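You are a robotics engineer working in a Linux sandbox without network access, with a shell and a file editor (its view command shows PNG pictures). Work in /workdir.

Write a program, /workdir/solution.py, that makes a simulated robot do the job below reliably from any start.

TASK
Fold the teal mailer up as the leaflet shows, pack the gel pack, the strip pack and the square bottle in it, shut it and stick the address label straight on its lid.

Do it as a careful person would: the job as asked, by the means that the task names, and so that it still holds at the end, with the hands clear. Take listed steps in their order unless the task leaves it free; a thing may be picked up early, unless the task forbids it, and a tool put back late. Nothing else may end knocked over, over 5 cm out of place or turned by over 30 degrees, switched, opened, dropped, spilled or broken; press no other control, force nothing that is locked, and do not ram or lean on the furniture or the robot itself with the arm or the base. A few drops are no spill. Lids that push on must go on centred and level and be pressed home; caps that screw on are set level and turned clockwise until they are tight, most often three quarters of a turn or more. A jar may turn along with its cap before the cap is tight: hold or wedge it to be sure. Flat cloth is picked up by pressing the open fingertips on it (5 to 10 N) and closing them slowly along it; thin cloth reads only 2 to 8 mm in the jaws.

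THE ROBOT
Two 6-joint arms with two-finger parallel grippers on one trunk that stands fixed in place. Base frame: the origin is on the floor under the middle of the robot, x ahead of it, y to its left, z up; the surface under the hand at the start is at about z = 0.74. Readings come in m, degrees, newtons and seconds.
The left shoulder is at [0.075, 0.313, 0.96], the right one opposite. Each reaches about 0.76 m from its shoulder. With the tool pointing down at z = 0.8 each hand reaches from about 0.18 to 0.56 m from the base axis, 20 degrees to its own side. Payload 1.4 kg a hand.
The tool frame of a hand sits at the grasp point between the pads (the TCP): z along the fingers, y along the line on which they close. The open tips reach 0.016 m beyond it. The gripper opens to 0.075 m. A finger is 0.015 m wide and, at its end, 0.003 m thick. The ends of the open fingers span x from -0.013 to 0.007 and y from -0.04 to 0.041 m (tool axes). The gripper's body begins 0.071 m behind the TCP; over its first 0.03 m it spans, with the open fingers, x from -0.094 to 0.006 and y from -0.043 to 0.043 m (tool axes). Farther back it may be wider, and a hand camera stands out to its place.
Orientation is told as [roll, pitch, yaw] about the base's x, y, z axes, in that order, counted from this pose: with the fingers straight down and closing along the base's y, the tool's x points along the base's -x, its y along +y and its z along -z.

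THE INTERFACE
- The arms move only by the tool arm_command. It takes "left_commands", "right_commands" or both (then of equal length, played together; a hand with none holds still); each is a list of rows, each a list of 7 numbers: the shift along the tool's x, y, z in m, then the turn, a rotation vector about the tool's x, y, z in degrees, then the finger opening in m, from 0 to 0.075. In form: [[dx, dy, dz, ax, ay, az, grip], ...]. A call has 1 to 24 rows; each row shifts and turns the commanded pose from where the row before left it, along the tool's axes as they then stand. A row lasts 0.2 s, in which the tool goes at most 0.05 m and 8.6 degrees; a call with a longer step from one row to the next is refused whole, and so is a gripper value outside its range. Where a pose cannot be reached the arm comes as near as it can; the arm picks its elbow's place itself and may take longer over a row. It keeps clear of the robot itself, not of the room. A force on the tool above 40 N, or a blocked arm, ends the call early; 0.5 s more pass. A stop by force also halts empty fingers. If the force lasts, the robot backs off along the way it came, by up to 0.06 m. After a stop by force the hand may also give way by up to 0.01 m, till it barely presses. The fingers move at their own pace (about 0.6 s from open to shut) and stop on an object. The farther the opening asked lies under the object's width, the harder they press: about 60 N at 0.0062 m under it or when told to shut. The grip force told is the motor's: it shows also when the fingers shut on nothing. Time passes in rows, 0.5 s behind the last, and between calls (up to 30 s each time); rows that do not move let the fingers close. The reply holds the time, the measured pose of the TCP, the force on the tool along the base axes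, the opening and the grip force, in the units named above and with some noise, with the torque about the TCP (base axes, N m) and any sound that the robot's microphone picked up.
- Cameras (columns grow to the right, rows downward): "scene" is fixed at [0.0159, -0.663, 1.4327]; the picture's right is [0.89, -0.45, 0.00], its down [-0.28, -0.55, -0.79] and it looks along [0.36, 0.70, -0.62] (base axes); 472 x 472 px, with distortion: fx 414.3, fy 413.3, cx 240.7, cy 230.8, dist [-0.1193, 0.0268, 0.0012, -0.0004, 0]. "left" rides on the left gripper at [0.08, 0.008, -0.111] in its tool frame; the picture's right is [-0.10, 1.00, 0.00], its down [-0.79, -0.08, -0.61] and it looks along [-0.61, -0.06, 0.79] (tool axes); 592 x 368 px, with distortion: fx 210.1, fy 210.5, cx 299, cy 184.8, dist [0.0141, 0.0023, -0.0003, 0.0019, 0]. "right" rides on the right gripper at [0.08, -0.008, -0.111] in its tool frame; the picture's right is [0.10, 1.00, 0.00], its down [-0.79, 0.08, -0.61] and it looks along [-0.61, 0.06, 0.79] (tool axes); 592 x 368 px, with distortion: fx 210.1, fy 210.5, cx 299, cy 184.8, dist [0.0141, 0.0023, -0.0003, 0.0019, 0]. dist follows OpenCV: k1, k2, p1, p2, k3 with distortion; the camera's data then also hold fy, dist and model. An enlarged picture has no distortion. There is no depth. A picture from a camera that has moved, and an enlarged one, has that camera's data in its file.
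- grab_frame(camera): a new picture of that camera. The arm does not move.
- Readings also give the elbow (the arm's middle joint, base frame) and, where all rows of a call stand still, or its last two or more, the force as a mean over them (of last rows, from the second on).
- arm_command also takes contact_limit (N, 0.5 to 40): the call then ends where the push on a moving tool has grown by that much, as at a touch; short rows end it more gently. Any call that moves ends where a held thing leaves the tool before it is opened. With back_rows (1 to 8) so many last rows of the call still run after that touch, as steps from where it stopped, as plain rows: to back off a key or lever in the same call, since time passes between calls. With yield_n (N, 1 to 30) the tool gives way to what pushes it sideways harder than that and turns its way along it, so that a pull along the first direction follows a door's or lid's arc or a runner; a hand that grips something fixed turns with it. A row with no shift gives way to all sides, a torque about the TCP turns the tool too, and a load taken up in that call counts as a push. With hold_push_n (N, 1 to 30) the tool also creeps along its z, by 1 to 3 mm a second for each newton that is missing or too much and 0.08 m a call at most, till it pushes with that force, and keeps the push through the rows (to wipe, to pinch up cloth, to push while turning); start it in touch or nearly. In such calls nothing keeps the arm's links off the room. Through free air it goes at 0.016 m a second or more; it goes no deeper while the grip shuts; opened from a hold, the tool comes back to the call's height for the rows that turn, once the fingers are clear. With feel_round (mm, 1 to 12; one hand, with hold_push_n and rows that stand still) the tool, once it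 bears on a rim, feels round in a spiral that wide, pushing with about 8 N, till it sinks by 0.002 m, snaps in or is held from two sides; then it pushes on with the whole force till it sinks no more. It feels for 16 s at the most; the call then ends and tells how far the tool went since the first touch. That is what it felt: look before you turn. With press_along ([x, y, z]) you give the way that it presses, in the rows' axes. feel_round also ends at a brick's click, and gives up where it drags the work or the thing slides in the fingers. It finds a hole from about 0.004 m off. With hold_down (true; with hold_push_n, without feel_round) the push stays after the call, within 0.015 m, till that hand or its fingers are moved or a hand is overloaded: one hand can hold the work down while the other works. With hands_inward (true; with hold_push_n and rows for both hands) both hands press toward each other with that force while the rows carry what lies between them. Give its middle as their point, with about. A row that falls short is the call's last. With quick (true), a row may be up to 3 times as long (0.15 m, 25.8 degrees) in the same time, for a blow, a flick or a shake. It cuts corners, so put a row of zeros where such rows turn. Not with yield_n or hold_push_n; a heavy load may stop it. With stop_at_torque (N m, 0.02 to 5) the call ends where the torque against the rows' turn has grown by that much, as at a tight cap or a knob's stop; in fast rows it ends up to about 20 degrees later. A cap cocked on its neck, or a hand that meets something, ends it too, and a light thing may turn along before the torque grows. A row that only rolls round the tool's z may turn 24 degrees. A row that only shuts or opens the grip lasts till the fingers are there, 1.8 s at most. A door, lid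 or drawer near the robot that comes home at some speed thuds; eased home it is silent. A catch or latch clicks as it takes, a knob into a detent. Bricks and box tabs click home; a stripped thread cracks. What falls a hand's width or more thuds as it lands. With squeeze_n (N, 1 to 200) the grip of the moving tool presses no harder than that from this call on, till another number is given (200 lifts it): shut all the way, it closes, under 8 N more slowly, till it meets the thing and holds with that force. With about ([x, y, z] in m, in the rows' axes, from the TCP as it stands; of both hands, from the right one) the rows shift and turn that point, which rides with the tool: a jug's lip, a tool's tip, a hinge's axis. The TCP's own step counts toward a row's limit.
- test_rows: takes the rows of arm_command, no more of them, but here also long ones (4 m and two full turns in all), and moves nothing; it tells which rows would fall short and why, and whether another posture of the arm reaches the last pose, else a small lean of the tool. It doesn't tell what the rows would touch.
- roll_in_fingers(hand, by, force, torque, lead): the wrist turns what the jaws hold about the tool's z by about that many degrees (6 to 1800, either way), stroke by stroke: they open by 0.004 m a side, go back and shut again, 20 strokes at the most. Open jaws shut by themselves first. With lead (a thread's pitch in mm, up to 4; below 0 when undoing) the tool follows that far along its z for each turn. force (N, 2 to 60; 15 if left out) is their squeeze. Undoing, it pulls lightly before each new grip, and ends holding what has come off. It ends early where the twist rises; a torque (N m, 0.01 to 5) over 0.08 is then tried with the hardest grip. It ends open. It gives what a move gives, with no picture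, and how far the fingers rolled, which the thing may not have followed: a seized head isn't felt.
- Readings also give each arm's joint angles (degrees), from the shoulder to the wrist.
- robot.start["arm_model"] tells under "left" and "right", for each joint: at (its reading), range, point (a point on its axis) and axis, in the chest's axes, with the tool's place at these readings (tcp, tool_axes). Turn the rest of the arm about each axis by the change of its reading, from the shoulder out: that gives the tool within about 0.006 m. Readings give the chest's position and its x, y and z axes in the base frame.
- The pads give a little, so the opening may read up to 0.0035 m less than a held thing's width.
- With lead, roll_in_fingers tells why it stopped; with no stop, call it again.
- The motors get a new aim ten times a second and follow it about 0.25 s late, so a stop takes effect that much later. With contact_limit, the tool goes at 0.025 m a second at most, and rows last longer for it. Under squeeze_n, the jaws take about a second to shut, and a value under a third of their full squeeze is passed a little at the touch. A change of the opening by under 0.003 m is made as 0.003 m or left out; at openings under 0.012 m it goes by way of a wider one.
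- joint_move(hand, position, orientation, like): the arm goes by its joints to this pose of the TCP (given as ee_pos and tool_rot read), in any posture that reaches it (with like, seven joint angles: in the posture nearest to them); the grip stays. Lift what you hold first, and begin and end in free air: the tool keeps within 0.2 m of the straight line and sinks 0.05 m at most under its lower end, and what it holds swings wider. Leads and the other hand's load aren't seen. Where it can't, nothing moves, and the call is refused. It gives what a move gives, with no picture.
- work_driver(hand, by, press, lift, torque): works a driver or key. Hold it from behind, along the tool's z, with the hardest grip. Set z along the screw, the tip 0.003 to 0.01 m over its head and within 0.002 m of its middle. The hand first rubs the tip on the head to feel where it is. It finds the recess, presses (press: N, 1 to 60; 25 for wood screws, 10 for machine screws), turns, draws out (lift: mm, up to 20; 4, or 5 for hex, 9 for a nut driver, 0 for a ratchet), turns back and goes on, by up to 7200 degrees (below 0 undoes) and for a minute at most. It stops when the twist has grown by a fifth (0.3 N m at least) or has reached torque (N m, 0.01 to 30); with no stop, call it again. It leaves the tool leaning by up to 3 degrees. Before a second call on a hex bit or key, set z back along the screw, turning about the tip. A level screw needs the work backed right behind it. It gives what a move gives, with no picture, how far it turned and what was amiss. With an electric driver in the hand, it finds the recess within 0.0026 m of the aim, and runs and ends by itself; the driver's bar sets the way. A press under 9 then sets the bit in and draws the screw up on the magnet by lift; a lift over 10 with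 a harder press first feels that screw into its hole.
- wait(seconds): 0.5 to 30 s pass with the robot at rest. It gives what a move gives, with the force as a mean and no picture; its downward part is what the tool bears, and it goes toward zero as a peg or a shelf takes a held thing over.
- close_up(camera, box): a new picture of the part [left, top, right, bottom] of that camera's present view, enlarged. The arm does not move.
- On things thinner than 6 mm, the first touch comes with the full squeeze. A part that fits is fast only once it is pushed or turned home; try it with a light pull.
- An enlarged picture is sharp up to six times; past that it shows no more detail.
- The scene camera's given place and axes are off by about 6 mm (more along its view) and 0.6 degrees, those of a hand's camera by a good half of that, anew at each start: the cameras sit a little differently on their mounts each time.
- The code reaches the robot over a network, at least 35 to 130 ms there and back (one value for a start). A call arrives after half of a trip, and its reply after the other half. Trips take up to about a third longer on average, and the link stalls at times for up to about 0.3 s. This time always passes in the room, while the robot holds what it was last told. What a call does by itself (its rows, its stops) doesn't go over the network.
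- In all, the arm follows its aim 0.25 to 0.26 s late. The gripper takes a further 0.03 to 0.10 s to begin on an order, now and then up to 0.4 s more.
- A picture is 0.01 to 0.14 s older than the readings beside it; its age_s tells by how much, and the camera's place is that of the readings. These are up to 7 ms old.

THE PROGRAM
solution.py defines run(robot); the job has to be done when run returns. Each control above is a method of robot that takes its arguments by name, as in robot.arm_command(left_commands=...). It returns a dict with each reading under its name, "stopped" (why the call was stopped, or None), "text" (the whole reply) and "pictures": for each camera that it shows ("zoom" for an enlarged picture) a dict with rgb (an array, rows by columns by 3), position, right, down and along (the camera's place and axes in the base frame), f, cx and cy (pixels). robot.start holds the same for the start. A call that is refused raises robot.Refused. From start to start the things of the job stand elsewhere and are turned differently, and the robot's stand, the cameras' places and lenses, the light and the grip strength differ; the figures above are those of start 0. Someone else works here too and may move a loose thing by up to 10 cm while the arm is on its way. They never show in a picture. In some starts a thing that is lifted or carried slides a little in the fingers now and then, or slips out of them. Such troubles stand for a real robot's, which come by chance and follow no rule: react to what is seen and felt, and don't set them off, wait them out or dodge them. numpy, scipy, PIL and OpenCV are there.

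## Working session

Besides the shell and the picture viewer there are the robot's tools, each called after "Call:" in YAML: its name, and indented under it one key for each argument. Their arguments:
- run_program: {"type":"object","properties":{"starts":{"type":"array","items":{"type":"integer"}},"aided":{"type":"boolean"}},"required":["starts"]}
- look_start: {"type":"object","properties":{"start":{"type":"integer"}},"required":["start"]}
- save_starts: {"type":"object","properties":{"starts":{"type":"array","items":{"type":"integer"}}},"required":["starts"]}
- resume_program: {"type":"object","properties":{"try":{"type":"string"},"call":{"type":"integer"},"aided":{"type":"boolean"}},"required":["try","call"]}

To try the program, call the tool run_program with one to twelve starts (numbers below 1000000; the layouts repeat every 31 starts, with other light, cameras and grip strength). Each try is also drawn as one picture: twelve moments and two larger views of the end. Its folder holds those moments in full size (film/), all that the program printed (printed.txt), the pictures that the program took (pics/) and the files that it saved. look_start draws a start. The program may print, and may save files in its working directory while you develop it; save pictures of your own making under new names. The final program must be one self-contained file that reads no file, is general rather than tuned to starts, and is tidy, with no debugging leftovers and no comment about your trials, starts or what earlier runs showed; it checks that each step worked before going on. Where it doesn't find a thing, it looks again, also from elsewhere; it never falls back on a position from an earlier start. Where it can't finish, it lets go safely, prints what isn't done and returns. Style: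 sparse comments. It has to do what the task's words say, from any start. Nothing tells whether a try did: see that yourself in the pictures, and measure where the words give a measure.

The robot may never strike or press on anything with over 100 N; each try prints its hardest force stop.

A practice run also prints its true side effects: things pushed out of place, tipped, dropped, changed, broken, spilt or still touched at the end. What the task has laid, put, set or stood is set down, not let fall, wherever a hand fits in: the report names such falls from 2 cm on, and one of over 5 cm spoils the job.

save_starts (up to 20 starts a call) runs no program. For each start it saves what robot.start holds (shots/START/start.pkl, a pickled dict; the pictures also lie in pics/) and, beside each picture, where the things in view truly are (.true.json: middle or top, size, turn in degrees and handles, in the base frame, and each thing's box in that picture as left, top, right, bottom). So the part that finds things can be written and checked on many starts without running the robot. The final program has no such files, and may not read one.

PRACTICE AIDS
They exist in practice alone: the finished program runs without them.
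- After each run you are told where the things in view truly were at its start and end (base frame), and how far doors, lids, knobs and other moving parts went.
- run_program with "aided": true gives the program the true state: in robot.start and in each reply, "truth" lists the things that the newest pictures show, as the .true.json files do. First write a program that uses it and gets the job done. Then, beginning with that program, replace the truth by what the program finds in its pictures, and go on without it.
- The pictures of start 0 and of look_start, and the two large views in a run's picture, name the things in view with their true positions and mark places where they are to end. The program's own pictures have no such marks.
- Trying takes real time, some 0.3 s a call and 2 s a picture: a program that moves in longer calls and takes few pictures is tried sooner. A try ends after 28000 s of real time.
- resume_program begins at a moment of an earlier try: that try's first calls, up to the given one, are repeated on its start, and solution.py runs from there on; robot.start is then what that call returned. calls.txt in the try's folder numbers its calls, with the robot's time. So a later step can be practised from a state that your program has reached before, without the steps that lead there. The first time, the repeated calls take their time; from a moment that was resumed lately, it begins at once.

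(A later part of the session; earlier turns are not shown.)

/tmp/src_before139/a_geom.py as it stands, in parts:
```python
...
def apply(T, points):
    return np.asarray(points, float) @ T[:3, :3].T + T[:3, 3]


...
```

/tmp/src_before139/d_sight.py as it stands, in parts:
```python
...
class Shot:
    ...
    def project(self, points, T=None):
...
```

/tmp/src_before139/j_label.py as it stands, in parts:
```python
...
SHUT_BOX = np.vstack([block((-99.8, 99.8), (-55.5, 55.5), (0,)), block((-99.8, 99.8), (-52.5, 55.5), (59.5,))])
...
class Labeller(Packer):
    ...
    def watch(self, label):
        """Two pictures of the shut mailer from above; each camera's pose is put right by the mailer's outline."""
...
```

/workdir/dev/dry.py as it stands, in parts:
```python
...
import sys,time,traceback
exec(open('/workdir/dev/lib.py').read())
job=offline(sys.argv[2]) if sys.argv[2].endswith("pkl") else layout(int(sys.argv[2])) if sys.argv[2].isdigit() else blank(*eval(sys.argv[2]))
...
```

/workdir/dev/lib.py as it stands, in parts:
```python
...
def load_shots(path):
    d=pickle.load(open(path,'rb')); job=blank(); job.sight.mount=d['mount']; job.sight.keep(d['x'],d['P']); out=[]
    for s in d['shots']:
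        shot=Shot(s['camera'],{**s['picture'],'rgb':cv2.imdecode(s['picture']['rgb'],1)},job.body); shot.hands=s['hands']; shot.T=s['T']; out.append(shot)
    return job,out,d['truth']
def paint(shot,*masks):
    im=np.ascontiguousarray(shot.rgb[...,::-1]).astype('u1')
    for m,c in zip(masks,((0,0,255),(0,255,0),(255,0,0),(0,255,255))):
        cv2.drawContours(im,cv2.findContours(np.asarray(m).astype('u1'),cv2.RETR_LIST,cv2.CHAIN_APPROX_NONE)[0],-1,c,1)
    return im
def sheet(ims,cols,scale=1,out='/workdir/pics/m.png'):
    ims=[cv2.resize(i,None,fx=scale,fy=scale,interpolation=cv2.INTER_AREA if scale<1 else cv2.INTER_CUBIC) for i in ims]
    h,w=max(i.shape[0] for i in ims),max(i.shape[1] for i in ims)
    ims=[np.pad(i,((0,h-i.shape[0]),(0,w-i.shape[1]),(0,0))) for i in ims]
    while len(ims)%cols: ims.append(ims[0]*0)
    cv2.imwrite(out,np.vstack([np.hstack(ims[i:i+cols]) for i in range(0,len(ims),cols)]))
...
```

```bash
cd /workdir; cat src/d_sight.py; cat src/e_job.py
```

```text
# ---------------------------------------------------------------- seeing

CELL = 4.0
GRID = np.dstack(np.meshgrid(np.arange(-150, 1100, CELL), np.arange(-750, 750, CELL), TABLE, indexing='ij'))


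def stencil(outlines, yaw):
    size = int(np.linalg.norm(np.vstack(outlines)[:, :2], axis=1).max() / CELL) + 2
    out = np.zeros((2 * size + 1, 2 * size + 1), 'f4')
    for outline in outlines:
        corners = (outline @ turn(Z * yaw).T)[:, 1::-1] / CELL + size
        cv2.fillConvexPoly(out, cv2.convexHull(np.round(corners).astype('i4')), 1)
    return out


def mean_under(layer, mask):
    return cv2.filter2D(layer.astype('f4'), -1, mask / mask.sum(), borderType=cv2.BORDER_CONSTANT)


def best_place(scores, step):
    """The best score and its place, where scores(yaw) rates each cell of the grid."""
    score, (j, i), yaw = max((*cv2.minMaxLoc(scores(yaw))[1::2], yaw) for yaw in range(0, 360, step))
    return score, flat(*GRID[i, j, :2], yaw)


def given_pose(picture):
    u, _, v = np.linalg.svd(np.array([picture['right'], picture['down'], picture['along']]).T)
    return pose(np.array(picture['position']) * 1000, u @ v)


def sample(image, uv):
    uv = np.clip(uv, -50, 5000).astype('f4')
    grid = uv if uv.ndim == 3 else uv[None]
    out = cv2.remap(image, grid[..., 0], grid[..., 1], cv2.INTER_LINEAR, borderMode=cv2.BORDER_REPLICATE)
    return out if uv.ndim == 3 else out[0]


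class Shot:
    def __init__(self, camera, picture, body):
        self.camera, self.picture = camera, picture
        self.rgb = np.asarray(picture['rgb'], 'f4')
        r, g, b = cv2.split(self.rgb)
        self.teal = g - r - np.maximum(0, b - g)
        self.light = (r + g + b) / 3
        self.card = (cv2.blur(self.teal, (3, 3)) > 0.2 * cv2.blur(g, (3, 3)) + 3).astype('f4')
        self.vote = self.card - ((r > 1.1 * b) & (self.light > 80))
        self.given = given_pose(picture)
        self.hands = {arm.name: (arm.read, arm.width) for arm in (body.left, body.right)}
        self.T = self.given

    def project(self, points, T=None):
        c = self.picture
        d = apply(inv(self.T if T is None else T), points)
        z = np.maximum(d[..., 2], 1)
        x, y = d[..., 0] / z, d[..., 1] / z
        k1, k2, p1, p2, _ = c.get('dist', [0] * 5)
        r2 = np.minimum(x * x + y * y, 3.5)
        g = 1 + k1 * r2 + k2 * r2 * r2
        return np.stack([c['f'] * (x * g + 2 * p1 * x * y + p2 * (r2 + 2 * np.minimum(x * x, 4))) + c['cx'],
                         c.get('fy', c['f']) * (y * g + p1 * (r2 + 2 * np.minimum(y * y, 4)) + 2 * p2 * x * y)
                         + c['cy']], -1)

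    def rays(self, uv):
        c = self.picture
        K = np.array([[c['f'], 0, c['cx']], [0, c.get('fy', c['f']), c['cy']], [0, 0, 1]])
        xy = cv2.undistortPoints(np.asarray(uv, float).reshape(-1, 1, 2), K, np.array(c.get('dist', [0.0] * 5)))[:, 0]
        return np.c_[xy, np.ones(len(xy))] @ self.T[:3, :3].T

    def on_level(self, uv, z):
        d = self.rays(uv)
        return self.T[:3, 3] + d * ((z - self.T[2, 3]) / d[:, 2:])

    def covered(self, placed):
        mask = np.zeros(self.teal.shape, 'u1')
        for name, T in zip(NAMES, placed):
            corners = apply(T, PANELS[name][3])
            if apply(inv(self.T), corners)[:, 2].min() > 20:
                cv2.fillConvexPoly(mask, np.round(self.project(corners)).astype('i4'), 1)
        return mask

    def overlap(self, place, folds):
        """How well the mailer, placed and folded like this, would cover the teal in the picture and not the table."""
        mask = self.covered([place @ T for T in frames(folds).values()])
        return (self.vote * mask).sum() / max(self.card.sum(), 0.05 * mask.size)

    def within(self, uv, border=4):
        h, w = self.teal.shape
        return (uv[..., 0] > border) & (uv[..., 0] < w - border) & (uv[..., 1] > border) & (uv[..., 1] < h - border)


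def through_card(eye, points, placed, own):
    """Which points are hidden from the eye by another panel."""
    hidden = np.zeros(len(points), bool)
    for k, name in enumerate(NAMES):
        back = inv(placed[k])
        e, p = apply(back, eye), apply(back, points)
        t = (HALF - e[2]) / (p[:, 2] - e[2] + 1e-9)
        hit = e[:2] + t[:, None] * (p - e)[:, :2]
        corners = PANELS[name][3][:, :2]
        along = unit(np.roll(corners, -1, 0) - corners)
        normal = np.c_[along[:, 1], -along[:, 0]]
        inside = (hit @ normal.T - (corners * normal).sum(1)).max(1) < 2
        hidden |= inside & (t > 0) & (t < 1) & (own != k)
    return hidden


class Sight:
    """Keeps one estimate of the joint offsets, the camera mounts, the mailer's place and its folds."""
    BIAS = {'left': slice(0, 6), 'right': slice(6, 12)}
    MOUNT = {'left': slice(12, 18), 'right': slice(18, 24), 'scene': slice(24, 30)}
    PLACE, FOLDS, SIZE = slice(30, 36), slice(36, 52), 52
    PLAY = vec(0.17, 0.1, 0.15, 0.2, 0.12, 0.25)

    def __init__(self, robot, body):
        self.robot, self.body = robot, body
        self.x = np.zeros(self.SIZE)
        spread = [1, 1, 1, 2, 2, 2.5] * 2 + [3, 3, 3, 0.4, 0.4, 0.4] * 2 + [7, 7, 12, 0.7, 0.7, 0.7] + [0.01] * 22
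        self.P = np.diag(np.square(spread))
        self.mount = {name: inv(getattr(body, name).read) @ given_pose(robot.start['pictures'][name]) for name in SIDE}

    def place_of(self, x):
        px, py, yaw, lift, *tilt = x[self.PLACE]
        return flat(px, py, yaw, TABLE + lift) @ pose(R=turn((*tilt, 0)))

    @property
    def place(self):
        return self.place_of(self.x)

    @property
    def folds(self):
        return dict(zip(CREASES, self.x[self.FOLDS]))

    def reset(self, i, value, spread):
        self.P[i, :] = self.P[:, i] = 0
        self.x[i], self.P[i, i] = value, spread ** 2

    def expect(self, name, angle, spread):
        self.reset(self.FOLDS.start + CREASES.index(name), angle, spread)

    def expect_place(self, T, spread):
        for k, (value, scale) in enumerate(((T[0, 3], 1), (T[1, 3], 1), (bearing(T[:, 0]), 0.5))):
            self.reset(self.PLACE.start + k, value, spread * scale)

    def camera_of(self, shot, x, play=0):
        m = x[self.MOUNT[shot.camera]]
        fix = pose(m[:3], turn(m[3:]))
        if shot.camera == 'scene':
            return shot.given @ fix
        hand = getattr(self.body, shot.camera).to_true(shot.hands[shot.camera][0], x[self.BIAS[shot.camera]] + play)
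        return hand @ self.mount[shot.camera] @ fix

    def shoot(self, camera, box=None):
        if box is None:
            picture = self.body.hear(self.robot.grab_frame(camera=camera))['pictures'][camera]
        else:
            picture = self.body.hear(self.robot.close_up(camera=camera, box=[int(v) for v in box]))['pictures']['zoom']
        shot = Shot(camera, picture, self.body)
        shot.T = self.camera_of(shot, self.x)
        return shot

    def zoom(self, camera, points, margin=8):
        """An enlarged picture around these points."""
        whole = Shot(camera, self.robot.start['pictures'][camera], self.body)
        uv = whole.project(points, self.camera_of(whole, self.x))
        size = np.array(whole.teal.shape[::-1])
        low, high = np.clip(uv.min(0) - margin, 0, size), np.clip(uv.max(0) + margin, 0, size)
        span = size * max(((high - low) / size).max(), 0.17)
        if span[0] > 0.85 * size[0]:
            return self.shoot(camera)
        corner = np.clip((low + high - span) / 2, 0, size - span)
        return self.shoot(camera, [*corner, *(corner + span)])

    def hand_mask(self, shot, grow=5):
        mask = np.zeros(shot.teal.shape, 'u1')
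        for name, (read, width) in shot.hands.items():
            T = getattr(self.body, name).to_true(read)
            for k, part in enumerate(CASING + fingers(width)):
                points = apply(T, part)
                if (name != shot.camera or k not in (1, 2, 3)) and apply(inv(shot.T), points)[:, 2].min() > 5:
                    cv2.fillConvexPoly(mask, cv2.convexHull(np.clip(shot.project(points), -3e3, 3e3).astype('i4')), 1)
        return cv2.dilate(mask, np.ones((grow, grow), 'u1')).astype('f4')

    def keep(self, x, P):
        self.x, self.P = x[:self.SIZE].copy(), P[:self.SIZE, :self.SIZE].copy()
        for name in SIDE:
            getattr(self.body, name).bias = self.x[self.BIAS[name]].copy()

    def see_fingertips(self, arm):
        """Finds how the camera sits on its mount from the tips of the open fingers."""
        tips = np.array([(4.5, s * (arm.width / 2 + 1), 0) for s in (1, -1)])
        shot = self.zoom(arm.name, apply(arm.at, tips), 30)
        level = np.percentile(shot.rgb[..., 1], 70)
        dark = cv2.morphologyEx((cv2.blur(shot.rgb[..., 1], (3, 3)) < 0.6 * level).astype('u1'), cv2.MORPH_OPEN,
                                np.ones((5, 5), 'u1'))
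        _, blobs = cv2.connectedComponents(dark)
        seen = []
        for tip in tips:
            end, root = shot.project(apply(arm.at, [tip, tip + (-4, np.sign(tip[1]) * 3, -28)]))
            u, v = np.clip(root, 0, np.array(dark.shape[::-1]) - 1).astype(int)
            pixels = np.argwhere(blobs == blobs[v, u])[:, ::-1]
            reach = pixels @ unit(end - root)
            seen.append(pixels[reach > reach.max() - 3].mean(0) + 2 * unit(end - root))
            if not dark[v, u] or np.linalg.norm(seen[-1] - end) > 0.085 * shot.picture['f']:
                return False

        def miss(x):
            return (shot.project(apply(arm.to_true(arm.read, x[self.BIAS[arm.name]]), tips),
                                 self.camera_of(shot, x)) - seen).ravel() / 1.5

        J = np.array([(miss(self.x + d) - miss(self.x)) * 100 for d in np.eye(self.SIZE) / 100]).T
        S = np.linalg.inv(J @ self.P @ J.T + np.eye(4))
        if miss(self.x) @ S @ miss(self.x) > 25:
            return False
        gain = self.P @ J.T @ S
        self.keep(self.x - gain @ miss(self.x), self.P - gain @ J @ self.P)
        return True

    def find_blank(self, shots):
        """Searches the whole table for the flat blank; returns the share of it that was seen."""
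        votes = [sample(shot.vote, uv) * shot.within(uv) for shot in shots for uv in [shot.project(GRID)]]
        votes = sum(votes) / np.maximum(sum(map(abs, votes)), 1)
        outlines = [panel[3] for panel in PANELS.values()]
        score, place = best_place(lambda yaw: mean_under(votes, stencil(outlines, yaw)), 3)
        self.expect_place(place, 20)
        return score

    def panels_of(self, x):
        place = self.place_of(x)
        return np.array([place @ T for T in frames(dict(zip(CREASES, x[self.FOLDS]))).values()])

    def match_edges(self, shot, placed, reach):
        """Pairs visible points of the cut edges with edges in the picture."""
        eye = shot.T[:3, 3]
        T = placed[EDGE_PANEL]
        world = np.einsum('nij,nj->ni', T[:, :3, :3], EDGE_AT) + T[:, :3, 3]
        face = np.sign(((eye - world) * T[:, :3, 2]).sum(1))[:, None] * HALF
        local, world = EDGE_AT + face * Z, world + face * T[:, :3, 2]
        out = np.einsum('nij,nj->ni', T[:, :3, :3], EDGE_OUT)
        uv = shot.project(world)
        along = shot.project(world + np.cross(T[:, :3, 2], out)) - uv
        n = unit(np.c_[along[:, 1], -along[:, 0]])
        n *= np.sign(((shot.project(world + out) - uv) * n).sum(1))[:, None]
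        ok = shot.within(uv) & ~through_card(eye, world, placed, EDGE_PANEL) & (sample(shot.masked, uv) < 0.5)
        slots = (abs(EDGE_AT[:, :2]) < (95, 50)).all(1) & (self.folds['back'] < 30)
        ok &= (sample(shot.covered(placed), uv + 4 * n) == 0) | slots
        steps = np.arange(-reach, reach + 0.1, 0.5)
        line, d = uv[:, None] + n[:, None] * steps[:, None], n[:, None]
        drop = sample(shot.teal, line - d) - sample(shot.teal, line + d)
        fair = (sample(shot.card, line - 2.5 * d) > 0.5) & (sample(shot.card, line + 2.5 * d) < 0.5) \
            & (sample(shot.masked, line + 2 * d) < 0.5) & shot.within(line)
        k = (drop * fair * (1 - 0.4 * abs(steps) / reach)).argmax(1)
        peak = (drop * fair)[np.arange(len(k)), k]
        w = np.maximum(drop - peak[:, None] / 2, 0) * (abs(steps - steps[k][:, None]) < 2)
        found = uv + n * ((w * steps).sum(1) / (w.sum(1) + 1e-9))[:, None]
        shown = ok.sum()
        ok &= peak > 8
        return EDGE_PANEL[ok], local[ok], found[ok], n[ok], shown

    def fit(self, shots, reaches=(10, 7, 5, 3, 3)):
        """Fits the estimate to the pictures; returns the share of the visible outline that agrees."""
        size = self.SIZE + 6 * len(shots)
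        x = prior = np.r_[self.x, np.zeros(size - self.SIZE)]
        weight = np.diag(np.r_[np.zeros(self.SIZE), np.tile(self.PLAY, len(shots)) ** -2.0])
        weight[:self.SIZE, :self.SIZE] = np.linalg.inv(self.P)

        def cameras(x):
            return [self.camera_of(shot, x, play) for shot, play in zip(shots, x[self.SIZE:].reshape(-1, 6))]

        def misses(eyes, placed):
            out = []
            for shot, eye, (k, local, found, n, _) in zip(shots, eyes, pairs):
                world = np.einsum('nij,nj->ni', placed[k, :3, :3], local) + placed[k, :3, 3]
                out.append(((shot.project(world, eye) - found) * n).sum(1))
            return np.concatenate(out)

        for shot, eye in zip(shots, cameras(x)):
            shot.T = eye
            shot.masked = self.hand_mask(shot)
        for reach in reaches:
            eyes, placed = cameras(x), self.panels_of(x)
            for shot, eye in zip(shots, eyes):
                shot.T = eye
            pairs = [self.match_edges(shot, placed, reach) for shot in shots]
            r = misses(eyes, placed)
            J = np.array([(misses(eyes, self.panels_of(x + d)) if self.PLACE.start <= i < self.SIZE else
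                           misses(cameras(x + d), placed)) - r for i, d in enumerate(np.eye(size) / 100)]).T * 100
            step = np.zeros(size)
            for scale in (reach, reach / 2, reach / 4, reach / 5):
                w = 1 / (1 + ((r + J @ step) / scale) ** 2) / (0.6 * reach) ** 2
                H = weight + J.T @ (J * w[:, None])
                step = -np.linalg.solve(H, weight @ (x - prior) + J.T @ (w * r))
            x = x + step
        for shot, eye in zip(shots, cameras(x)):
            shot.T = eye
        share = (abs(r + J @ step) < 1.5).sum() / max(40, sum(pair[4] for pair in pairs))
        if share > 0.4:
            self.keep(x, np.linalg.inv(H))
        return share


# ---------------------------------------------------------------- planning moves

ASIDES = 0, 110, -110


def hand(p, yaw, lean=0.0, toward=None):
    """Fingertips at p, the sloping side of the fingers toward yaw, the tips leaning toward a bearing."""
    toward = yaw if toward is None else toward
    return pose(p, turn(vec(sin(toward), -cos(toward), 0) * lean) @ turn(Z * yaw) @ DOWN)


def sided(s, T):
    """A hand's pose in the mailer's frame, mirrored where s is -1."""
    return np.diag([s, 1, 1, 1]) @ T @ np.diag([1, s, 1, 1])


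def backed(T, d):
    return T @ pose((0, 0, -d))


def in_reach(arm, T, room=6):
    """The pose, drawn toward the shoulder or else turned as far as the arm needs."""
    inward = unit((vec(60, 300 * arm.side, 0) - T[:3, 3]) * (1, 1, 0))
    for d in range(0, 200, 8):
        if arm.room(shifted(T, inward * d)) > room:
            return shifted(T, inward * d)
    for _ in range(4):
        T = pose(T[:3, 3], forward(arm.side, np.clip(inverse(arm.side, T)[0], LOW + 2, HIGH - 2)))
    return T


def joint_line(arm, A, B):
    a, b = inverse(arm.side, A)[0], inverse(arm.side, B)[0]
    n = int(max(np.linalg.norm(A[:3, 3] - B[:3, 3]) / 28, abs(a - b).max() / 12)) + 1
    swept = [forward(arm.side, a + t * (b - a)) for t in np.arange(1, n) / n]
    straight = [pose(p, T) for p, T in zip(np.linspace(A[:3, 3], B[:3, 3], n + 1)[1:], swept)]
    return (straight if all(arm.room(T) > 1 for T in straight) else swept) + [B]


class Mover:
    # The room wanted: to joint limits, the table, the trunk, things from casing and fingers, and the other arm.
    ROOM = vec(6, 12, 20, 12, 5, 20)
    edge = 0.0

    def __init__(self, robot):
        self.robot = robot
        self.body = Body(robot)
        self.left, self.right = self.body.left, self.body.right
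        self.sight = Sight(robot, self.body)
        self.finder = Finder(self.sight)
        self.places, self.things, self.cards = {}, {}, {}

    def other(self, arm):
        return self.left if arm is self.right else self.right

    def go(self, arm, *path, **options):
        return self.body.move({arm: list(path)}, **options)

    def rest_pose(self, arm):
        return hand((300, 290 * arm.side, 940), -45 * arm.side, 25)

    def way(self, v, s=1):
        return self.sight.place[:3, :3] @ (vec(*v) * (s, 1, 1))

    def card(self, changes):
        """Points on each panel after these changes to the folds and the place."""
        folds = {**self.sight.folds, **changes}
        place = folds.pop('place', self.sight.place)
        key = tuple(folds.values())
        if key not in self.cards:
            if len(self.cards) > 300:
                self.cards.clear()
            self.cards[key] = {name: apply(T, POINTS[name]) for name, T in frames(folds).items()}
        return {name: apply(place, points) for name, points in self.cards[key].items()}

    def obstacles(self, changes):
        return {name: p[p[:, 2] > TABLE + 8] for name, p in {**self.card(changes), **self.things}.items()}

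    def crowding(self, changes):
        """How far the mailer would fall short of room to the things, the trunk and the table's edge."""
        card = np.vstack(list(self.card(changes).values()))[::3]
        gaps = [cKDTree(points).query(card, distance_upper_bound=60)[0].min() for points in self.things.values()]
        gaps += [card[:, 0].min() - 150, apply(changes['place'], block((-70, 70), (-54, 54), (0,)))[:, 0].min() - self.edge + 15]
        return np.maximum(0, 1 - np.array(gaps) / 25)

    def postures(self, arm, aim=None):
        """Where the arm is and, if it pushes, where it is commanded to be."""
        aim = aim or Aim(arm.goal, arm.grip, arm.push)
        poses = [aim.T] + ([bent(arm.side, aim.T, aim.push)] if np.linalg.norm(aim.push) > 3 else [])
        return [Posture(arm.side, T, aim.grip) for T in poses]

    def room(self, scenes):
        """The room of each hand in each scene (arm -> aim); an arm that is left out stays where it is."""
        present, found = {arm: self.postures(arm) for arm in (self.left, self.right)}, []
        for scene in scenes:
            placed = {**present, **{arm: self.postures(arm, aim) for arm, aim in scene.items()}}
            apart = min(a.gap(b) for a in placed[self.left] for b in placed[self.right])
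            parts = self.obstacles({k: v for aim in scene.values() for k, v in aim.folds.items()})
            for arm, aim in scene.items():
                me = placed[arm][0]
                firm, soft = (np.vstack([NOTHING] + [p for name, p in parts.items() if (name in aim.touch) == touched])
                              for touched in (False, True))
                casing, finger = hand_gaps(aim.T, aim.grip, NOTHING if aim.holds_on else firm)
                casing = min(casing, hand_gaps(aim.T, aim.grip, NOTHING if aim.holds_on else soft)[0])
                found.append((min(arm.room(p.T) for p in placed[arm]), me.table_gap(),
                              min(p.trunk_gap() for p in placed[arm]),
                              min(casing, me.link_gap(firm), me.link_gap(soft)), finger, apart))
        return np.array(found)

    def wants(self, scenes):
        """How far the scenes fall short of the room wanted."""
        flips = 0
        for arm in (self.left, self.right):
            joints = [inverse(arm.side, scene[arm].T)[0][5] for scene in scenes if arm in scene]
            flips += (abs(np.diff(joints)) > 170).sum()
        moved = [self.crowding(aim.folds) for scene in scenes for aim in scene.values() if 'place' in aim.folds]
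        return np.r_[np.ravel(moved), np.maximum(0, 1 - self.room(scenes) / self.ROOM).ravel(), 10.0 * flips]

    def plan(self, make, usual, spread, choices=((),), brush=12, strict=True):
        """Values near the usual ones, after one of the choices, for which the scenes from make have room."""
        def cost(choice, values):
            return np.square(self.wants(make(*choice, *values))).sum()

        found = []
        for choice in sorted(choices, key=lambda choice: cost(choice, usual)):
            values = search(lambda values: self.wants(make(*choice, *values)), usual, spread)
            found.append((cost(choice, values), (*choice, *values)))
            if found[-1][0] < 0.3:
                break
        best = min(found)[1]
        least = self.room(make(*best)).min(0)
        log('plan', make.__name__, np.round(best), least.round(), min(found)[0], why(self, make(*best)))
        if strict and (least < (0, -2, -5, -brush, -brush, -8)).any():
            raise NoRoom('the hands have no room')
        return best

    def plan_scenes(self, make, *ranges):
        return make(*self.plan(make, *ranges))

    def route(self, arm, T, grip):
        """A clear way from where the hand is to T."""
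        A, best = arm.goal, (np.inf, None)
        for rise, out in [(0, 0)] + [(r, o) for o in (0, 70, 150) for r in (30, 70, 120, 180, 240)]:
            tops = [pose((*E[:2, 3], max(E[2, 3], min(A[2, 3], T[2, 3]) + rise)), E) for E in (A, T)]
            tops = [shifted(E, (-out / 3, out * arm.side, 0)) for E in tops] if rise else []
            stops = [A, *tops, T]
            aims = [Aim(E, grip) for P, Q in zip(stops, stops[1:]) for E in joint_line(arm, P, Q)]
            cost = (rise + out) / 500 + 3 * np.square(self.wants([{arm: aim} for aim in aims])[:-7]).sum()
            if cost < best[0]:
                best = cost, aims
            if best[0] < 0.3 + rise / 500:
                break
        if best[0] > 2:
            log('route', arm.name, best[0], self.room([{arm: aim} for aim in best[1]]).min(0).round(), len(best[1]), why(self, [{arm: aim} for aim in best[1]]))
        return best[1]

    def travel(self, arm, aim, *then, **options):
        if arm.strayed:
            self.body.jump(arm, arm.at)
        return self.go(arm, *self.route(arm, aim.T, aim.grip), *then, **options)

    def park(self, arm):
        self.travel(arm, Aim(self.rest_pose(arm), arm.grip), speed=200)

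    def overview(self, arms, aside=0):
        """Pictures of the table from above, ending in the rest pose."""
        shots = []
        for x, z, lean in ((300, 1010, 0), (470, 1000, 18), (None, None, None)):
            self.body.move({arm: [Aim(hand((x, (300 + aside) * arm.side, z), 0, lean) if x else self.rest_pose(arm), 0)]
                            for arm in arms}, speed=200, rest=1)
            shots += [self.sight.shoot(arm.name) for arm in arms]
        return shots

    def note_thing(self, name, place):
        self.places[name] = place
        if name == LABEL:
            self.things[name] = solid(place @ pose((0, 25, -FEEDER_TOP / 2)), (120, 143, FEEDER_TOP), 15)
        else:
            self.things[name] = solid(place @ pose(Z * SIZES[name][2] / 2), SIZES[name])

    def find(self, name, shots, near=None):
        """Looks for a thing in the pictures: on its side of the table, or at a place and then round about it."""
        x, y, _ = np.moveaxis(GRID, 2, 0)
        table = (x > self.edge) & (x < 820) & (abs(y) < 600)
        if near is None:
            areas = [((y < -100) if name == LABEL else (y > -50), 0.45)]
        else:
            areas = [(np.hypot(x - near[0, 3], y - near[1, 3]) < reach, least) for reach, least in ((22, 0.7), (150, 0.45))]
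        for area, least in areas:
            score, place = self.finder.search(name, shots, table & area, self.places)
            if score > least:
                fitted = self.finder.refine(name, shots, place)
                if np.linalg.norm((fitted - place)[:3, 3]) < 22:
                    self.note_thing(name, fitted)
                    log('find', name, score, off(name, fitted))
                    return True
        log('missed', name, score)
        return False

    def seek(self, name):
        """Looks for a thing all over its side of the table, from one place after another."""
        arm = self.right if name == LABEL else self.left
        self.park(arm)
        for aside in ASIDES:
            shots = self.overview([arm], aside)
            for shot in shots:
                self.finder.sort_pixels(shot)
            keep_shots(self, 'lost', shots)
            if self.find(name, shots):
                return
        raise Failure(f'the {name} is not to be seen')

    def find_blank(self):
        """Finds the flat mailer; returns the pictures taken for it."""
        for aside in ASIDES:
            shots = self.overview((self.left, self.right), aside) + [self.sight.shoot('scene')]
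            if self.sight.find_blank(shots[-3:] if aside == 0 else shots) > 0.3:
                shares = [self.sight.fit([shot], (24, 18, 12, 8, 5, 3, 3)) for shot in shots[::-1][:3]]
                log('fit', np.array(shares) * 100)
                if max(shares) > 0.4:
                    return shots
        raise Failure('the mailer is not to be seen')

    def survey(self):
        shots = self.find_blank()
        for arm in (self.left, self.right):
            self.calibrate(arm)
        for shot in shots:
            self.finder.sort_pixels(shot)
        keep_shots(self, 'survey', shots)
        self.map_table(shots)

    def map_table(self, shots):
        bare, (x, y, _) = self.finder.bare_table(shots), np.moveaxis(GRID, 2, 0)
        self.edge, border = self.finder.free_table(bare)
        far = border[(border[:, 0] > self.edge + 300) & (abs(border[:, 1]) < 450)]
        self.things.update(border=border, leaflet=np.vstack([far + (0.3 * z, 0, z) for z in range(15, 200, 25)]))
        log('edge', self.edge, len(far))
        for name in SIZES:
            if not self.find(name, [shot for shot in shots if shot.camera == ('right' if name == LABEL else 'left')]):
                self.seek(name)
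        known = np.vstack([*self.card({}).values(), *(self.things[name] for name in SIZES)])
        self.things['clutter'] = self.finder.clutter(~bare & (x > self.edge + 20) & (x < 750) & (y > 300), known)

    def calibrate(self, arm):
        centre, s, tips = apply(self.sight.place, (0, 40, 0)), arm.side, False
        ahead = bearing(centre - (60, 300 * s, 0))
        for back, height, yaw, lean, toward in ((60, 110, 0, 25, 0), (30, 70, -60, 25, -40), (10, 60, 0, 15, 0),
                                                (50, 70, 70, 25, 50)):
            p = centre + (-back * cos(ahead), -back * sin(ahead), height)
            self.go(arm, Aim(in_reach(arm, hand(p, ahead + s * yaw, lean, ahead + s * toward)), 0 if tips else 75), rest=1)
            tips = tips or self.sight.see_fingertips(arm)
            self.sight.fit([self.sight.shoot(arm.name)], (14, 10, 6, 4, 3))
        self.go(arm, Aim(self.rest_pose(arm), 0))
```

```bash
cd /workdir; rm -f pics/m.png; cat > /tmp/v1.py <<'E'
exec(open('/workdir/dev/lib.py').read())
ims=[]
for f in sorted(glob.glob(sys.argv[1]+'/shots_*watch.pkl'))[int(sys.argv[2]):int(sys.argv[3])]:
    job,shots,truth=load_shots(f); s=shots[0]
    im=paint(s); 
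    for p in s.project(apply(job.sight.place,SHUT_BOX)): cv2.circle(im,tuple(int(v) for v in p),3,(0,0,255),-1)
    cv2.putText(im,f[-13:-10],(5,20),0,0.7,(0,0,255),2); ims.append(im)
sheet(ims,3,0.9)
E
python3 /tmp/v1.py runs/144_start1017 2 11
```

```text
(no output)
```

View /workdir/pics/m.png

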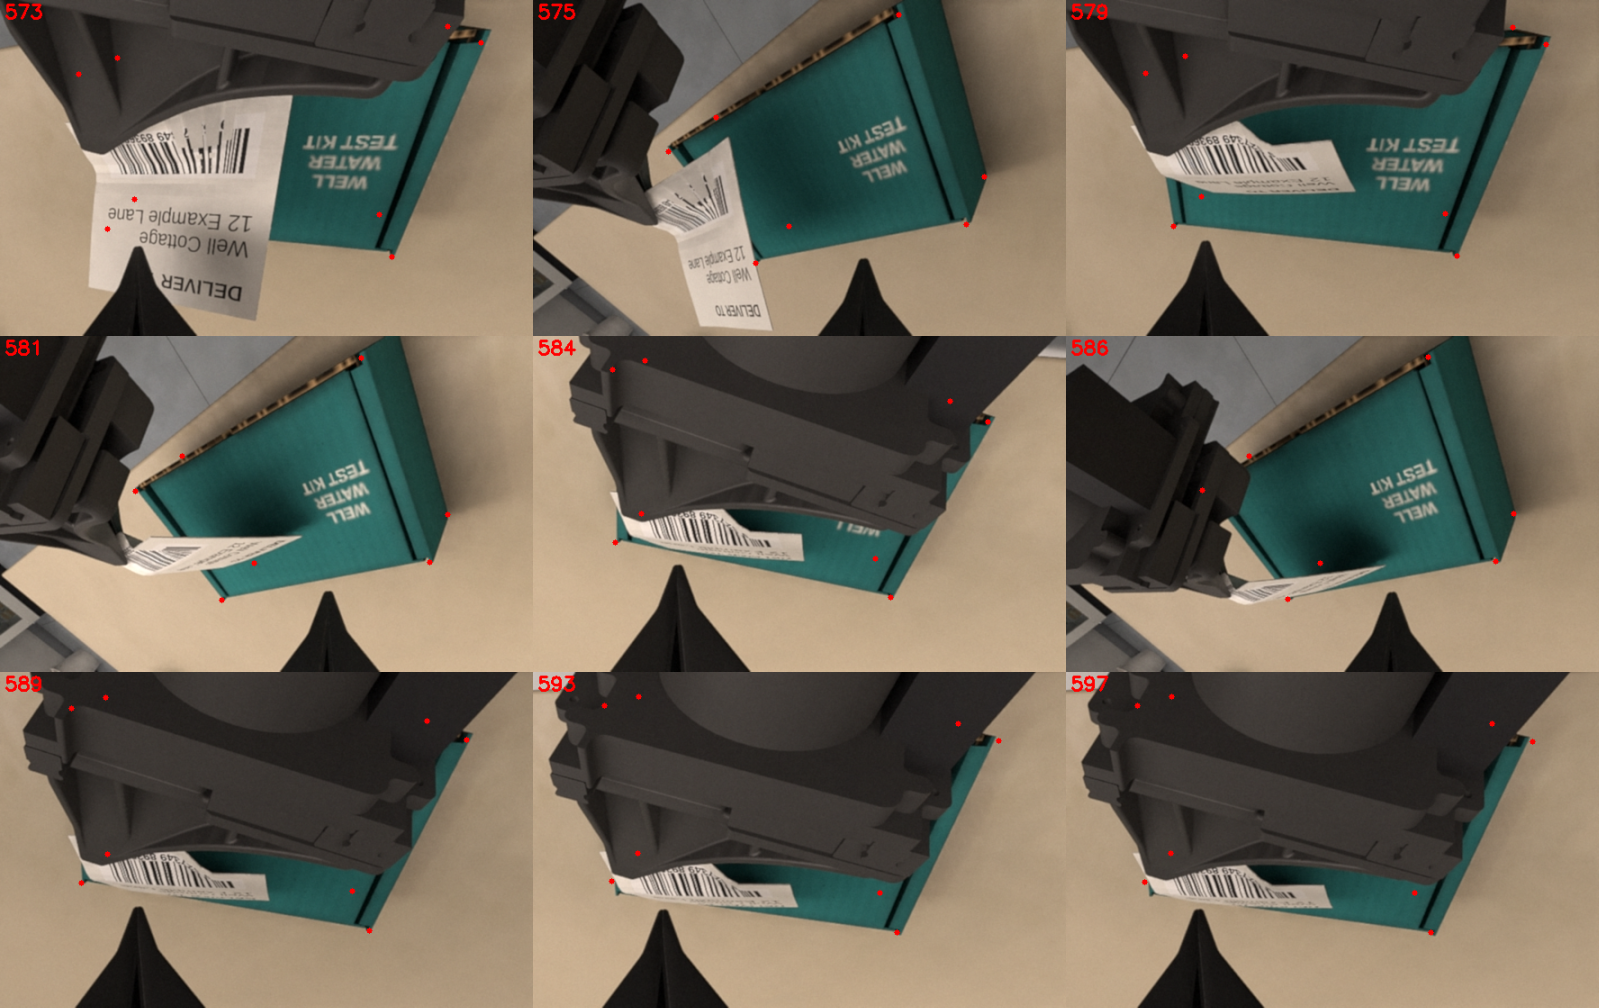

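```bash
cd /workdir; for f in $(ls -d runs/1[2-4]*/); do [ -f $f/log.txt ] && grep -q ' done ' $f/log.txt && { echo -n "$(basename $f) "; grep -c hover $f/log.txt | tr '\n' ' '; grep 'plan labelling' $f/log.txt | tail -1 | sed 's/.*labelling//; s/\].*/]/' | tr '\n' ' '; grep '\] hover' $f/log.txt | tail -1 | sed 's/.*\] \[\([^]]*\)\] TRUE.* t\([0-9]*\) .*/pinch \1 t\2/' | tr '\n' ' '; grep '\] miss' $f/log.txt | sed 's/.*miss//; s/TRUE.*//' | tr '\n' '|' ; echo; }; done | cut -c1-220
```

```text
120_start48 3  [-1.  5. 32.] pinch  33.8 -34.2  -1.7 t42 
120_start57 3  [ 1.  5. 32.] pinch  33.4 -30.8  -1.4 t43 
120_start59 3  [ 1.  5. 32.] pinch  31.5 -31.7  -3.7 t42 ed gel pack 0.52|ed square bottle 0.79|ed square bottle 0.79|ed square bottle 0.79|ed square bottle 0.8|
120_start61 6  [-1.  5. 32.] pinch  29.9 -32.6  -4.5 t41 
120_start64 4  [-1.  5. 32.] pinch  32.2 -35.4  -3.2 t43 
120_start65 4  [-1.  5. 32.] pinch  31.  -32.8  -2.8 t42 
120_start66 3  [ 1.  6. 35.] pinch  34.4 -32.   -3.4 t41 
120_start69 3  [ 1.  5. 32.] pinch  35.8 -34.   -3.6 t42 
134_start55 3  [ 1. 37. 44.] pinch  28.9 -37.5  -5.5 t41  [-0.7  1.1  2.4] -0.28 | [-0.7  0.7  2.5] -0.51 |
135_start124 3  [ 1.  5. 32.] pinch  36.9 -29.1  -3.5 t42  [ 1.6 -1.2  2.2] 0.24 | [ 1.6 -1.5  1.9] 0.17 |
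135_start129 4  [-1.  5. 32.] pinch  33.8 -25.5   2.6 t30  [1.5 1.2 2. ] 0.08 | [ 1.9 -1.1  1.6] -0.61 |
135_start130 4  [-1.  5. 32.] pinch  34.5 -32.8  -1.9 t41  [1.5 0.7 1.7] 0.18 | [2.  1.2 1. ] -0.11 |
135_start132 3  [ 1.  5. 32.] pinch  32.7 -33.7  -5.  t41  [0.4 0.  1.7] -0.35 | [ 0.2 -0.3  1.8] -0.18 |
135_start133 5  [-1. -5. 32.] pinch  25.7 -21.7  -0.9 t50  [-1.9  4.   0.8] 3.31 | [-3.5  2.   0.9] 0.43 | [-4.2 -2.2  2.3] 0.24 |
135_start134 3  [-1. -6. 31.] pinch  36.2 -36.6  -2.8 t41  [0.5 1.1 2.3] 1.77 | [ 0.8 -0.5  2.2] 1.1 |
135_start135 4  [-1. -8. 35.] pinch  32.4 -33.7   0.  t30  [3.1 1.  2. ] 0.01 | [ 3.7 -0.2  1.2] -0.65 |
135_start136 4  [-1.  5. 32.] pinch  31.6 -32.6  -1.8 t42  [ 3.3 -0.1  1.8] -0.57 | [ 3.4 -0.7  1.7] -0.79 |
135_start137 3  [ 1.  5. 32.] pinch  30.3 -34.7  -5.4 t42  [-0.4 -3.   2.6] -0.43 | [-0.5 -3.2  2.4] -0.36 |
135_start138 3  [-1.  5. 32.] pinch  37.5 -31.6  -0.2 t42  [ 2.  -1.5  2.4] -0.21 | [ 2.5 -2.4  1.8] -0.91 |
135_start139 3  [ 1.  5. 32.] pinch  29.2 -32.4  -3.  t42  [ 4.2 -2.1  1.5] -1.27 | [ 3.8 -2.   2. ] -0.79 | [ 3.7 -2.3  2.2] -0.88 |
136_start140 6  [ -1. -12.  32.] pinch  36.5 -37.5   0.5 t29  [-1.6  0.6  2.3] -0.36 | [-1.2 -2.   1.9] -1.38 |
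136_start142 3  [-1. -2. 34.] pinch  33.8 -31.6   2.7 t30  [ 3.5 -0.6  1.9] -0.39 | [ 3.8 -2.9  1.8] -0.9 |
136_start144 4  [-1.  5. 32.] pinch  27.3 -35.4  -2.7 t42  [ 3.3 -3.8  2.4] 0.35 | [ 3.9 -2.9  1.7] -0.13 | [ 4.  -4.9  1.5] -0.64 |
136_start146 3  [-1. -5. 32.] pinch  31.8 -34.7   0.5 t30  [-0.7  0.6  2.8] -0.32 | [-0.1 -0.7  1.7] -1.05 |
136_start147 4  [-1.  5. 32.] pinch  28.  -33.4  -3.2 t42  [ 3.3 -1.8  3.1] 0.16 | [ 3.8 -2.3  1.9] -0.34 |
136_start149 6  [ -1. -19.  33.] pinch  33.1 -30.5  -1.5 t42  [-4.1  4.7  3.1] 2.78 | [-0.9  0.9  2.9] -0.41 | [-1.6 -4.   1.8] -0.52 |
136_start150 3  [-1. -1. 32.] pinch  34.6 -35.2  -1.8 t41  [ 0.6 -0.6  1.9] 0.95 | [ 0.9 -2.7  1.6] 0.51 |
136_start151 4  [-1.  5. 32.] pinch  34.2 -33.5  -2.  t42  [3.1 0.4 2.4] 0.47 | [ 3.7 -1.   2.2] -0.38 |
136_start152 3  [ 1.  5. 32.] pinch  34.4 -31.2  -4.2 t42  [ 2.3 -0.6  2.1] -0.23 | [ 2.  -1.2  2.1] -0.26 |
136_start153 3  [-1.  5. 32.] pinch  28.2 -34.8  -2.  t41  [0.8 0.1 2.3] 1.21 | [ 1.8 -1.5  1.3] -0.12 |
136_start156 3  [ -1. -11.  36.] pinch  33.1 -34.2  -1.3 t30  [0.1 3.9 0.5] 0.27 | [-0.6  1.8  1.7] -0.56 |
144_start1018 4  [ 1.  5. 32.] pinch  35.4 -32.3  -2.  t43  [ 2.  -3.   1.9] -0.3 | [ 2.2 -3.5  1.4] -0.75 |
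144_start1021 4  [-1.  5. 32.] pinch  26.7 -33.5   0.8 t32  [-1.3 -0.7  2.7] 0.9 | [-0.5 -1.4  2. ] -0.01 |
144_start1023 3  [ 1.  5. 32.] pinch  35.8 -32.9  -4.  t42  [ 0.6 -1.   2.7] 0.53 | [ 1.1 -1.8  2.1] -0.05 |
144_start1038 6  [ 1.  5. 32.] pinch  27.9 -31.2  -4.  t42  [-1.  -0.9  2.5] 0.61 | [-0.4 -1.3  1.5] -0.11 |
144_start153 7  [-1.  5. 32.] pinch  10.5 -40.8  -4.2 t44  [4.2 7.1 1.6] -1.09 | [4.8 6.2 1.5] -1.72 | [4.5 6.4 1.3] -1.69 |
```

```bash
cd /workdir; sed -n 1,75p src/d_things.py; grep -n "\] \(label\|hover\|miss\|done\|touch\|laid\|TRUE\|prised\|find address\|plan labelling\)" runs/144_start153/log.txt | cut -c1-250
```

```text
# ---------------------------------------------------------------- seeing the other things

GEL, STRIPS, BOTTLE, LABEL = 'gel pack', 'strip pack', 'square bottle', 'address label'
SIZES = {GEL: vec(90, 48, 17), STRIPS: vec(85, 36, 17), BOTTLE: vec(85, 30, 30), LABEL: vec(92, 92, 0)}
FEEDER_TOP = 75.0
FEEDER = block((-60, 60), (-22, 96), (-FEEDER_TOP, 0))
# What fills a thing's outline, and a colour that covers at least this share of a part of it.
LOOKS = {GEL: ('thing', 'blue', block((-45, 45), (-24, 24), (0,)), 0.35),
         STRIPS: ('thing', 'yellow', block((-42, 42), (-18, 18), (0,)), 0.12),
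         BOTTLE: ('thing', 'blue', block((26, 42), (-10, 10), (0,)), 0.5),
         LABEL: ('white', 'dark', block((-50, 50), (54, 90), (0,)), 0.8)}
CAP = np.array([(x, 12.5 * cos(a), 15 + 12.5 * sin(a)) for x in (29, 42.5) for a in range(0, 360, 45)])


def corners_of(name, margin=0):
    x, y, z = SIZES[name]
    return block((-x / 2 - margin, x / 2 + margin), (-y / 2 - margin, y / 2 + margin), (0, z))


def shape_of(name):
    """The corners of a thing's top and of all of it."""
    if name != BOTTLE:
        return corners_of(name)[1::2], corners_of(name)
    return np.vstack([block((-41, 18), (-13, 13), (30,)), CAP]), np.vstack([block((-42.5, 20), (-15, 15), (0, 30)), CAP])


def morph(mask, operation, size):
    return cv2.morphologyEx(mask.astype('u1'), operation, cv2.getStructuringElement(cv2.MORPH_ELLIPSE, (size, size))) > 0


def climb(score, count, steps=(4, 2, 1, 0.4)):
    """Offsets that raise the score as far as ever smaller steps can."""
    x = np.zeros(count)
    best = score(x)
    for step in steps:
        for _ in range(12):
            value, tried = max(((score(x + d), x + d) for d in np.vstack([np.eye(count), -np.eye(count)]) * step),
                               key=lambda pair: pair[0])
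            if value <= best:
                break
            best, x = value, tried
    return x


class Finder:
    """Finds things by their colours, which are judged against the table's."""

    def __init__(self, sight):
        self.sight, self.tints, self.free = sight, {}, np.ones(GRID.shape[:2], bool)

    def sort_pixels(self, shot):
        shot.T = self.sight.camera_of(shot, self.sight.x)
        shot.masked = self.sight.hand_mask(shot, 9)
        rgb = cv2.blur(shot.rgb, (3, 3)) + 6
        uv = np.mgrid[4:rgb.shape[1]:8, 4:rgb.shape[0]:8].reshape(2, -1).T
        (x, y, _), (r, g, b) = shot.on_level(uv, TABLE).T, rgb[uv[:, 1], uv[:, 0]].T
        bare = (shot.rays(uv)[:, 2] < 0) & (abs(x - 500) < 150) & (abs(y) < 550) & (r > 1.1 * b) & (b > 0.55 * r) & (g > 80)
        if bare.sum() > 150 or shot.camera not in self.tints and bare.any():
            self.tints[shot.camera] = np.median(np.c_[r, g, b][bare], 0)
        r, g, b = cv2.split(np.log(rgb / self.tints.get(shot.camera, (190, 175, 150))).astype('f4'))
        table = (abs(b - r) < 0.11) & (abs(b - g) < 0.11) & (g > -0.8)
        teal = (g - r > 0.45) & (b - g < 0.38)
        shot.kinds = {'table': morph(table, cv2.MORPH_OPEN, 5),
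                      'thing': morph(morph(~(table | teal), cv2.MORPH_CLOSE, 3), cv2.MORPH_OPEN, 5),
                      'blue': (b - g > 0.38) & (b - r > 0.55), 'yellow': g - b > 0.2, 'dark': (g < -0.7) & ~teal,
                      'white': morph(morph((b - r > 0.11) & (g - r < 0.3) & (g > -0.3), cv2.MORPH_OPEN, 3),
                                     cv2.MORPH_CLOSE, 9)}
        shot.kinds.update({'not card': ~teal, 'not card or blue': ~teal & (b - r < 0.4)})

    def from_above(self, shots, height, *kinds):
        """For each kind of pixel, how much of it the pictures show at the cells of a level."""
        sums, total = np.zeros((len(kinds), *GRID.shape[:2]), 'f4'), 1e-12
        for shot in shots:
            uv, ray = shot.project(GRID + Z * height), shot.T[:3, 3] - GRID - Z * height
            weight = shot.within(uv) * (1 - sample(shot.masked, uv)) * ray[..., 2] ** 2 / (ray ** 2).sum(2) ** 2
6:[30] find address label 0.47 at [ 588.1 -264.1   75. ] off [23.1 19.9] -3.6
287:[626] find address label 0.83 at [ 588.8 -266.6   75. ] off [23.8 17.4] -12.0
288:[626] plan labelling [-1.  5. 32.  1.] [25. 60. 23. 40. 50. 50.] 0.0 
289:[626] plan labelling [-1.  5. 32.] [25. 60. 21. 40. 50. 50.] 0.0 
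291:[631] prised 15 [ 1.  -2.   3.4] 36.17 {'name': 'label feeder', 'centre': [0.595, -0.306, 0.777], 'size': [0.12, 0.118, 0.075], 'yaw': -127.0, 'tilt': 0, 'foot_top_z': [0.74, 0.815]}
297:[639] label 0 0.3 [ 9.9 -1.5  1.8 -6.8  5.8 -6.9  7.1 -7.8]
298:[639] label -15 0.73 [ 18.   13.8   8.   -7.6   1.1 -10.9  17.8   3.7]
299:[639] hover [ 61.6 -42.7  84.7  99.6  18.5  26.9  16.1  52.7   6.9 -21.7  -7.7  65.8] [-0.  12.4 26. ] [ 15.1 -44.8  -8.1] TRUE label [0.398, -0.076, 0.841] -107.0 t44 [0.804, 0.878] lid [0.392, -0.015, 0.797] None 91.3 box [0.392, -0.015, 0.741]
304:[644] label 0 0.68 [ 23.   10.1   3.3  -5.9   0.6 -18.   14.    2. ]
305:[644] hover [ 56.5 -23.1  65.7  39.4  47.7   9.2 -51.2  30.5  14.2 -34.  -38.6  73.2] [ 0.  -3.1 -7.3] [ 10.2 -41.   -3.5] TRUE label [0.401, -0.039, 0.836] -80.0 t43 [0.802, 0.869] lid [0.392, -0.015, 0.797] None 91.3 box [0.392, -0.015, 0.741] 
310:[649] label 0 0.43 [ 11.8  -3.    4.9  -5.4   3.  -11.2   6.1  -0.9]
311:[649] label -15 0.78 [ 18.5  14.    6.8  -7.3   0.1 -10.   16.9   2.2]
312:[649] hover [ 45.6 -23.1  70.   51.2  46.4   9.7 -41.1  48.6   2.4 -46.4 -18.5  66. ] [-0.   4.5  5.3] [ 14.3 -45.   -6.7] TRUE label [0.407, -0.039, 0.835] -88.0 t44 [0.801, 0.869] lid [0.392, -0.015, 0.797] None 91.3 box [0.392, -0.015, 0.741] 
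317:[654] label 0 0.78 [ 23.2   7.8   3.7  -3.6   1.5 -17.8  16.5   3.4]
318:[654] hover [ 56.9 -25.1  66.7  39.9  46.5  11.  -51.   32.3  19.2 -33.9 -38.5  76.2] [ 0.  -5.1 -5.4] [  9.9 -38.8  -3.7] TRUE label [0.403, -0.039, 0.837] -82.0 t43 [0.803, 0.871] lid [0.392, -0.015, 0.797] None 91.3 box [0.392, -0.015, 0.741] 
323:[659] label 0 0.45 [ 13.3  -3.1   4.1  -3.7   2.9 -13.7   6.8  -1.7]
324:[659] label -15 0.81 [19.6 14.3  6.7 -7.   0.2 -8.9 15.1  1.9]
325:[659] hover [ 46.6 -20.7  68.5  51.4  49.4   8.8 -40.8  50.8   2.1 -45.5 -17.   64.8] [-0.   4.1  4.6] [ 13.2 -45.3  -6.6] TRUE label [0.41, -0.04, 0.834] -88.0 t43 [0.801, 0.867] lid [0.392, -0.015, 0.797] None 91.3 box [0.392, -0.015, 0.741] -9
330:[664] label 0 0.74 [ 22.6   9.8   4.2  -5.5   1.6 -18.4  16.    2.5]
331:[664] hover [ 54.1 -23.5  69.2  39.6  47.1  11.7 -51.8  33.8  17.3 -37.  -35.1  77.3] [ 0.  -3.5 -4.6] [ 10.5 -40.8  -4.2] TRUE label [0.403, -0.037, 0.838] -82.0 t44 [0.805, 0.872] lid [0.392, -0.015, 0.797] None 91.3 box [0.392, -0.015, 0.741] 
333:[666] touch [0.392, -0.015, 0.741] -90.0 t0 tR=88 lid=91 wR=103 feR=90 iR=92 front=89 flap=88 tL=86 oR=90 beR=90 | r at [ 34.9 -21.9 111.1] goal [ 35.4 -20.8 113.2] F [-0.1  0.3  0.4] w 0.0
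334:[666] TRUE label [0.411, -0.041, 0.825] -89.0 t37 [0.797, 0.854] lid [0.392, -0.015, 0.797] None 91.3 box [0.392, -0.015, 0.741] -90.0
335:[668] laid [0.396, -0.013, 0.741] -91.0 t0 front=89 flap=88 lid=91 feR=90 tR=88 wR=103 iR=92 oR=90 tL=86 beR=90 | r at [ 29.6 -38.   70.9] goal [ 29.8 -39.8  67.5] F [-0.2 -0.2 -0.8] w 0.0
336:[668] TRUE label [0.403, -0.037, 0.804] -92.0 t3 [0.797, 0.811] lid [0.397, -0.013, 0.797] None 91.4 box [0.396, -0.013, 0.741] -91.0
341:[672] label 0 0.92 [ 2.6  6.5 -0.9  1.9 -0.3 -1.1  0.   0.2]
342:[672] miss [4.2 7.1 1.6] -1.09 TRUE label [0.403, -0.037, 0.804] -92.0 t3 [0.797, 0.811] lid [0.397, -0.013, 0.797] None 91.4 box [0.396, -0.013, 0.741] -91.0
347:[677] label 0 0.92 [ 2.3  5.3 -0.5  1.6 -0.4 -1.7  0.   0. ]
348:[677] miss [4.8 6.2 1.5] -1.72 TRUE label [0.397, -0.035, 0.804] -92.0 t3 [0.797, 0.811] lid [0.39, -0.011, 0.797] None 91.4 box [0.39, -0.011, 0.741] -90.0
352:[684] TRUE label [0.4, -0.033, 0.799] -92.0 t3 [0.797, 0.802] lid [0.394, -0.009, 0.797] None 91.4 box [0.394, -0.009, 0.741] -91.0
355:[693] TRUE label [0.4, -0.033, 0.799] -92.0 t3 [0.797, 0.802] lid [0.394, -0.009, 0.797] None 91.5 box [0.394, -0.009, 0.741] -91.0
357:[698] TRUE label [0.4, -0.033, 0.799] -92.0 t3 [0.797, 0.802] lid [0.394, -0.009, 0.797] None 91.5 box [0.394, -0.009, 0.741] -91.0
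362:[705] label 0 1.0 [ 2.1  5.6 -0.3  1.   0.  -1.7 -0.1 -0.3]
363:[705] miss [4.5 6.4 1.3] -1.69 TRUE label [0.4, -0.033, 0.799] -92.0 t3 [0.797, 0.802] lid [0.394, -0.009, 0.797] None 91.4 box [0.393, -0.009, 0.741] -91.0
364:[706] done [3.2 6.5] -1.69 TRUE label [0.4, -0.033, 0.799] -92.0 t3 [0.797, 0.802] lid [0.394, -0.009, 0.797] None 91.4 box [0.393, -0.009, 0.741] -91.0
```

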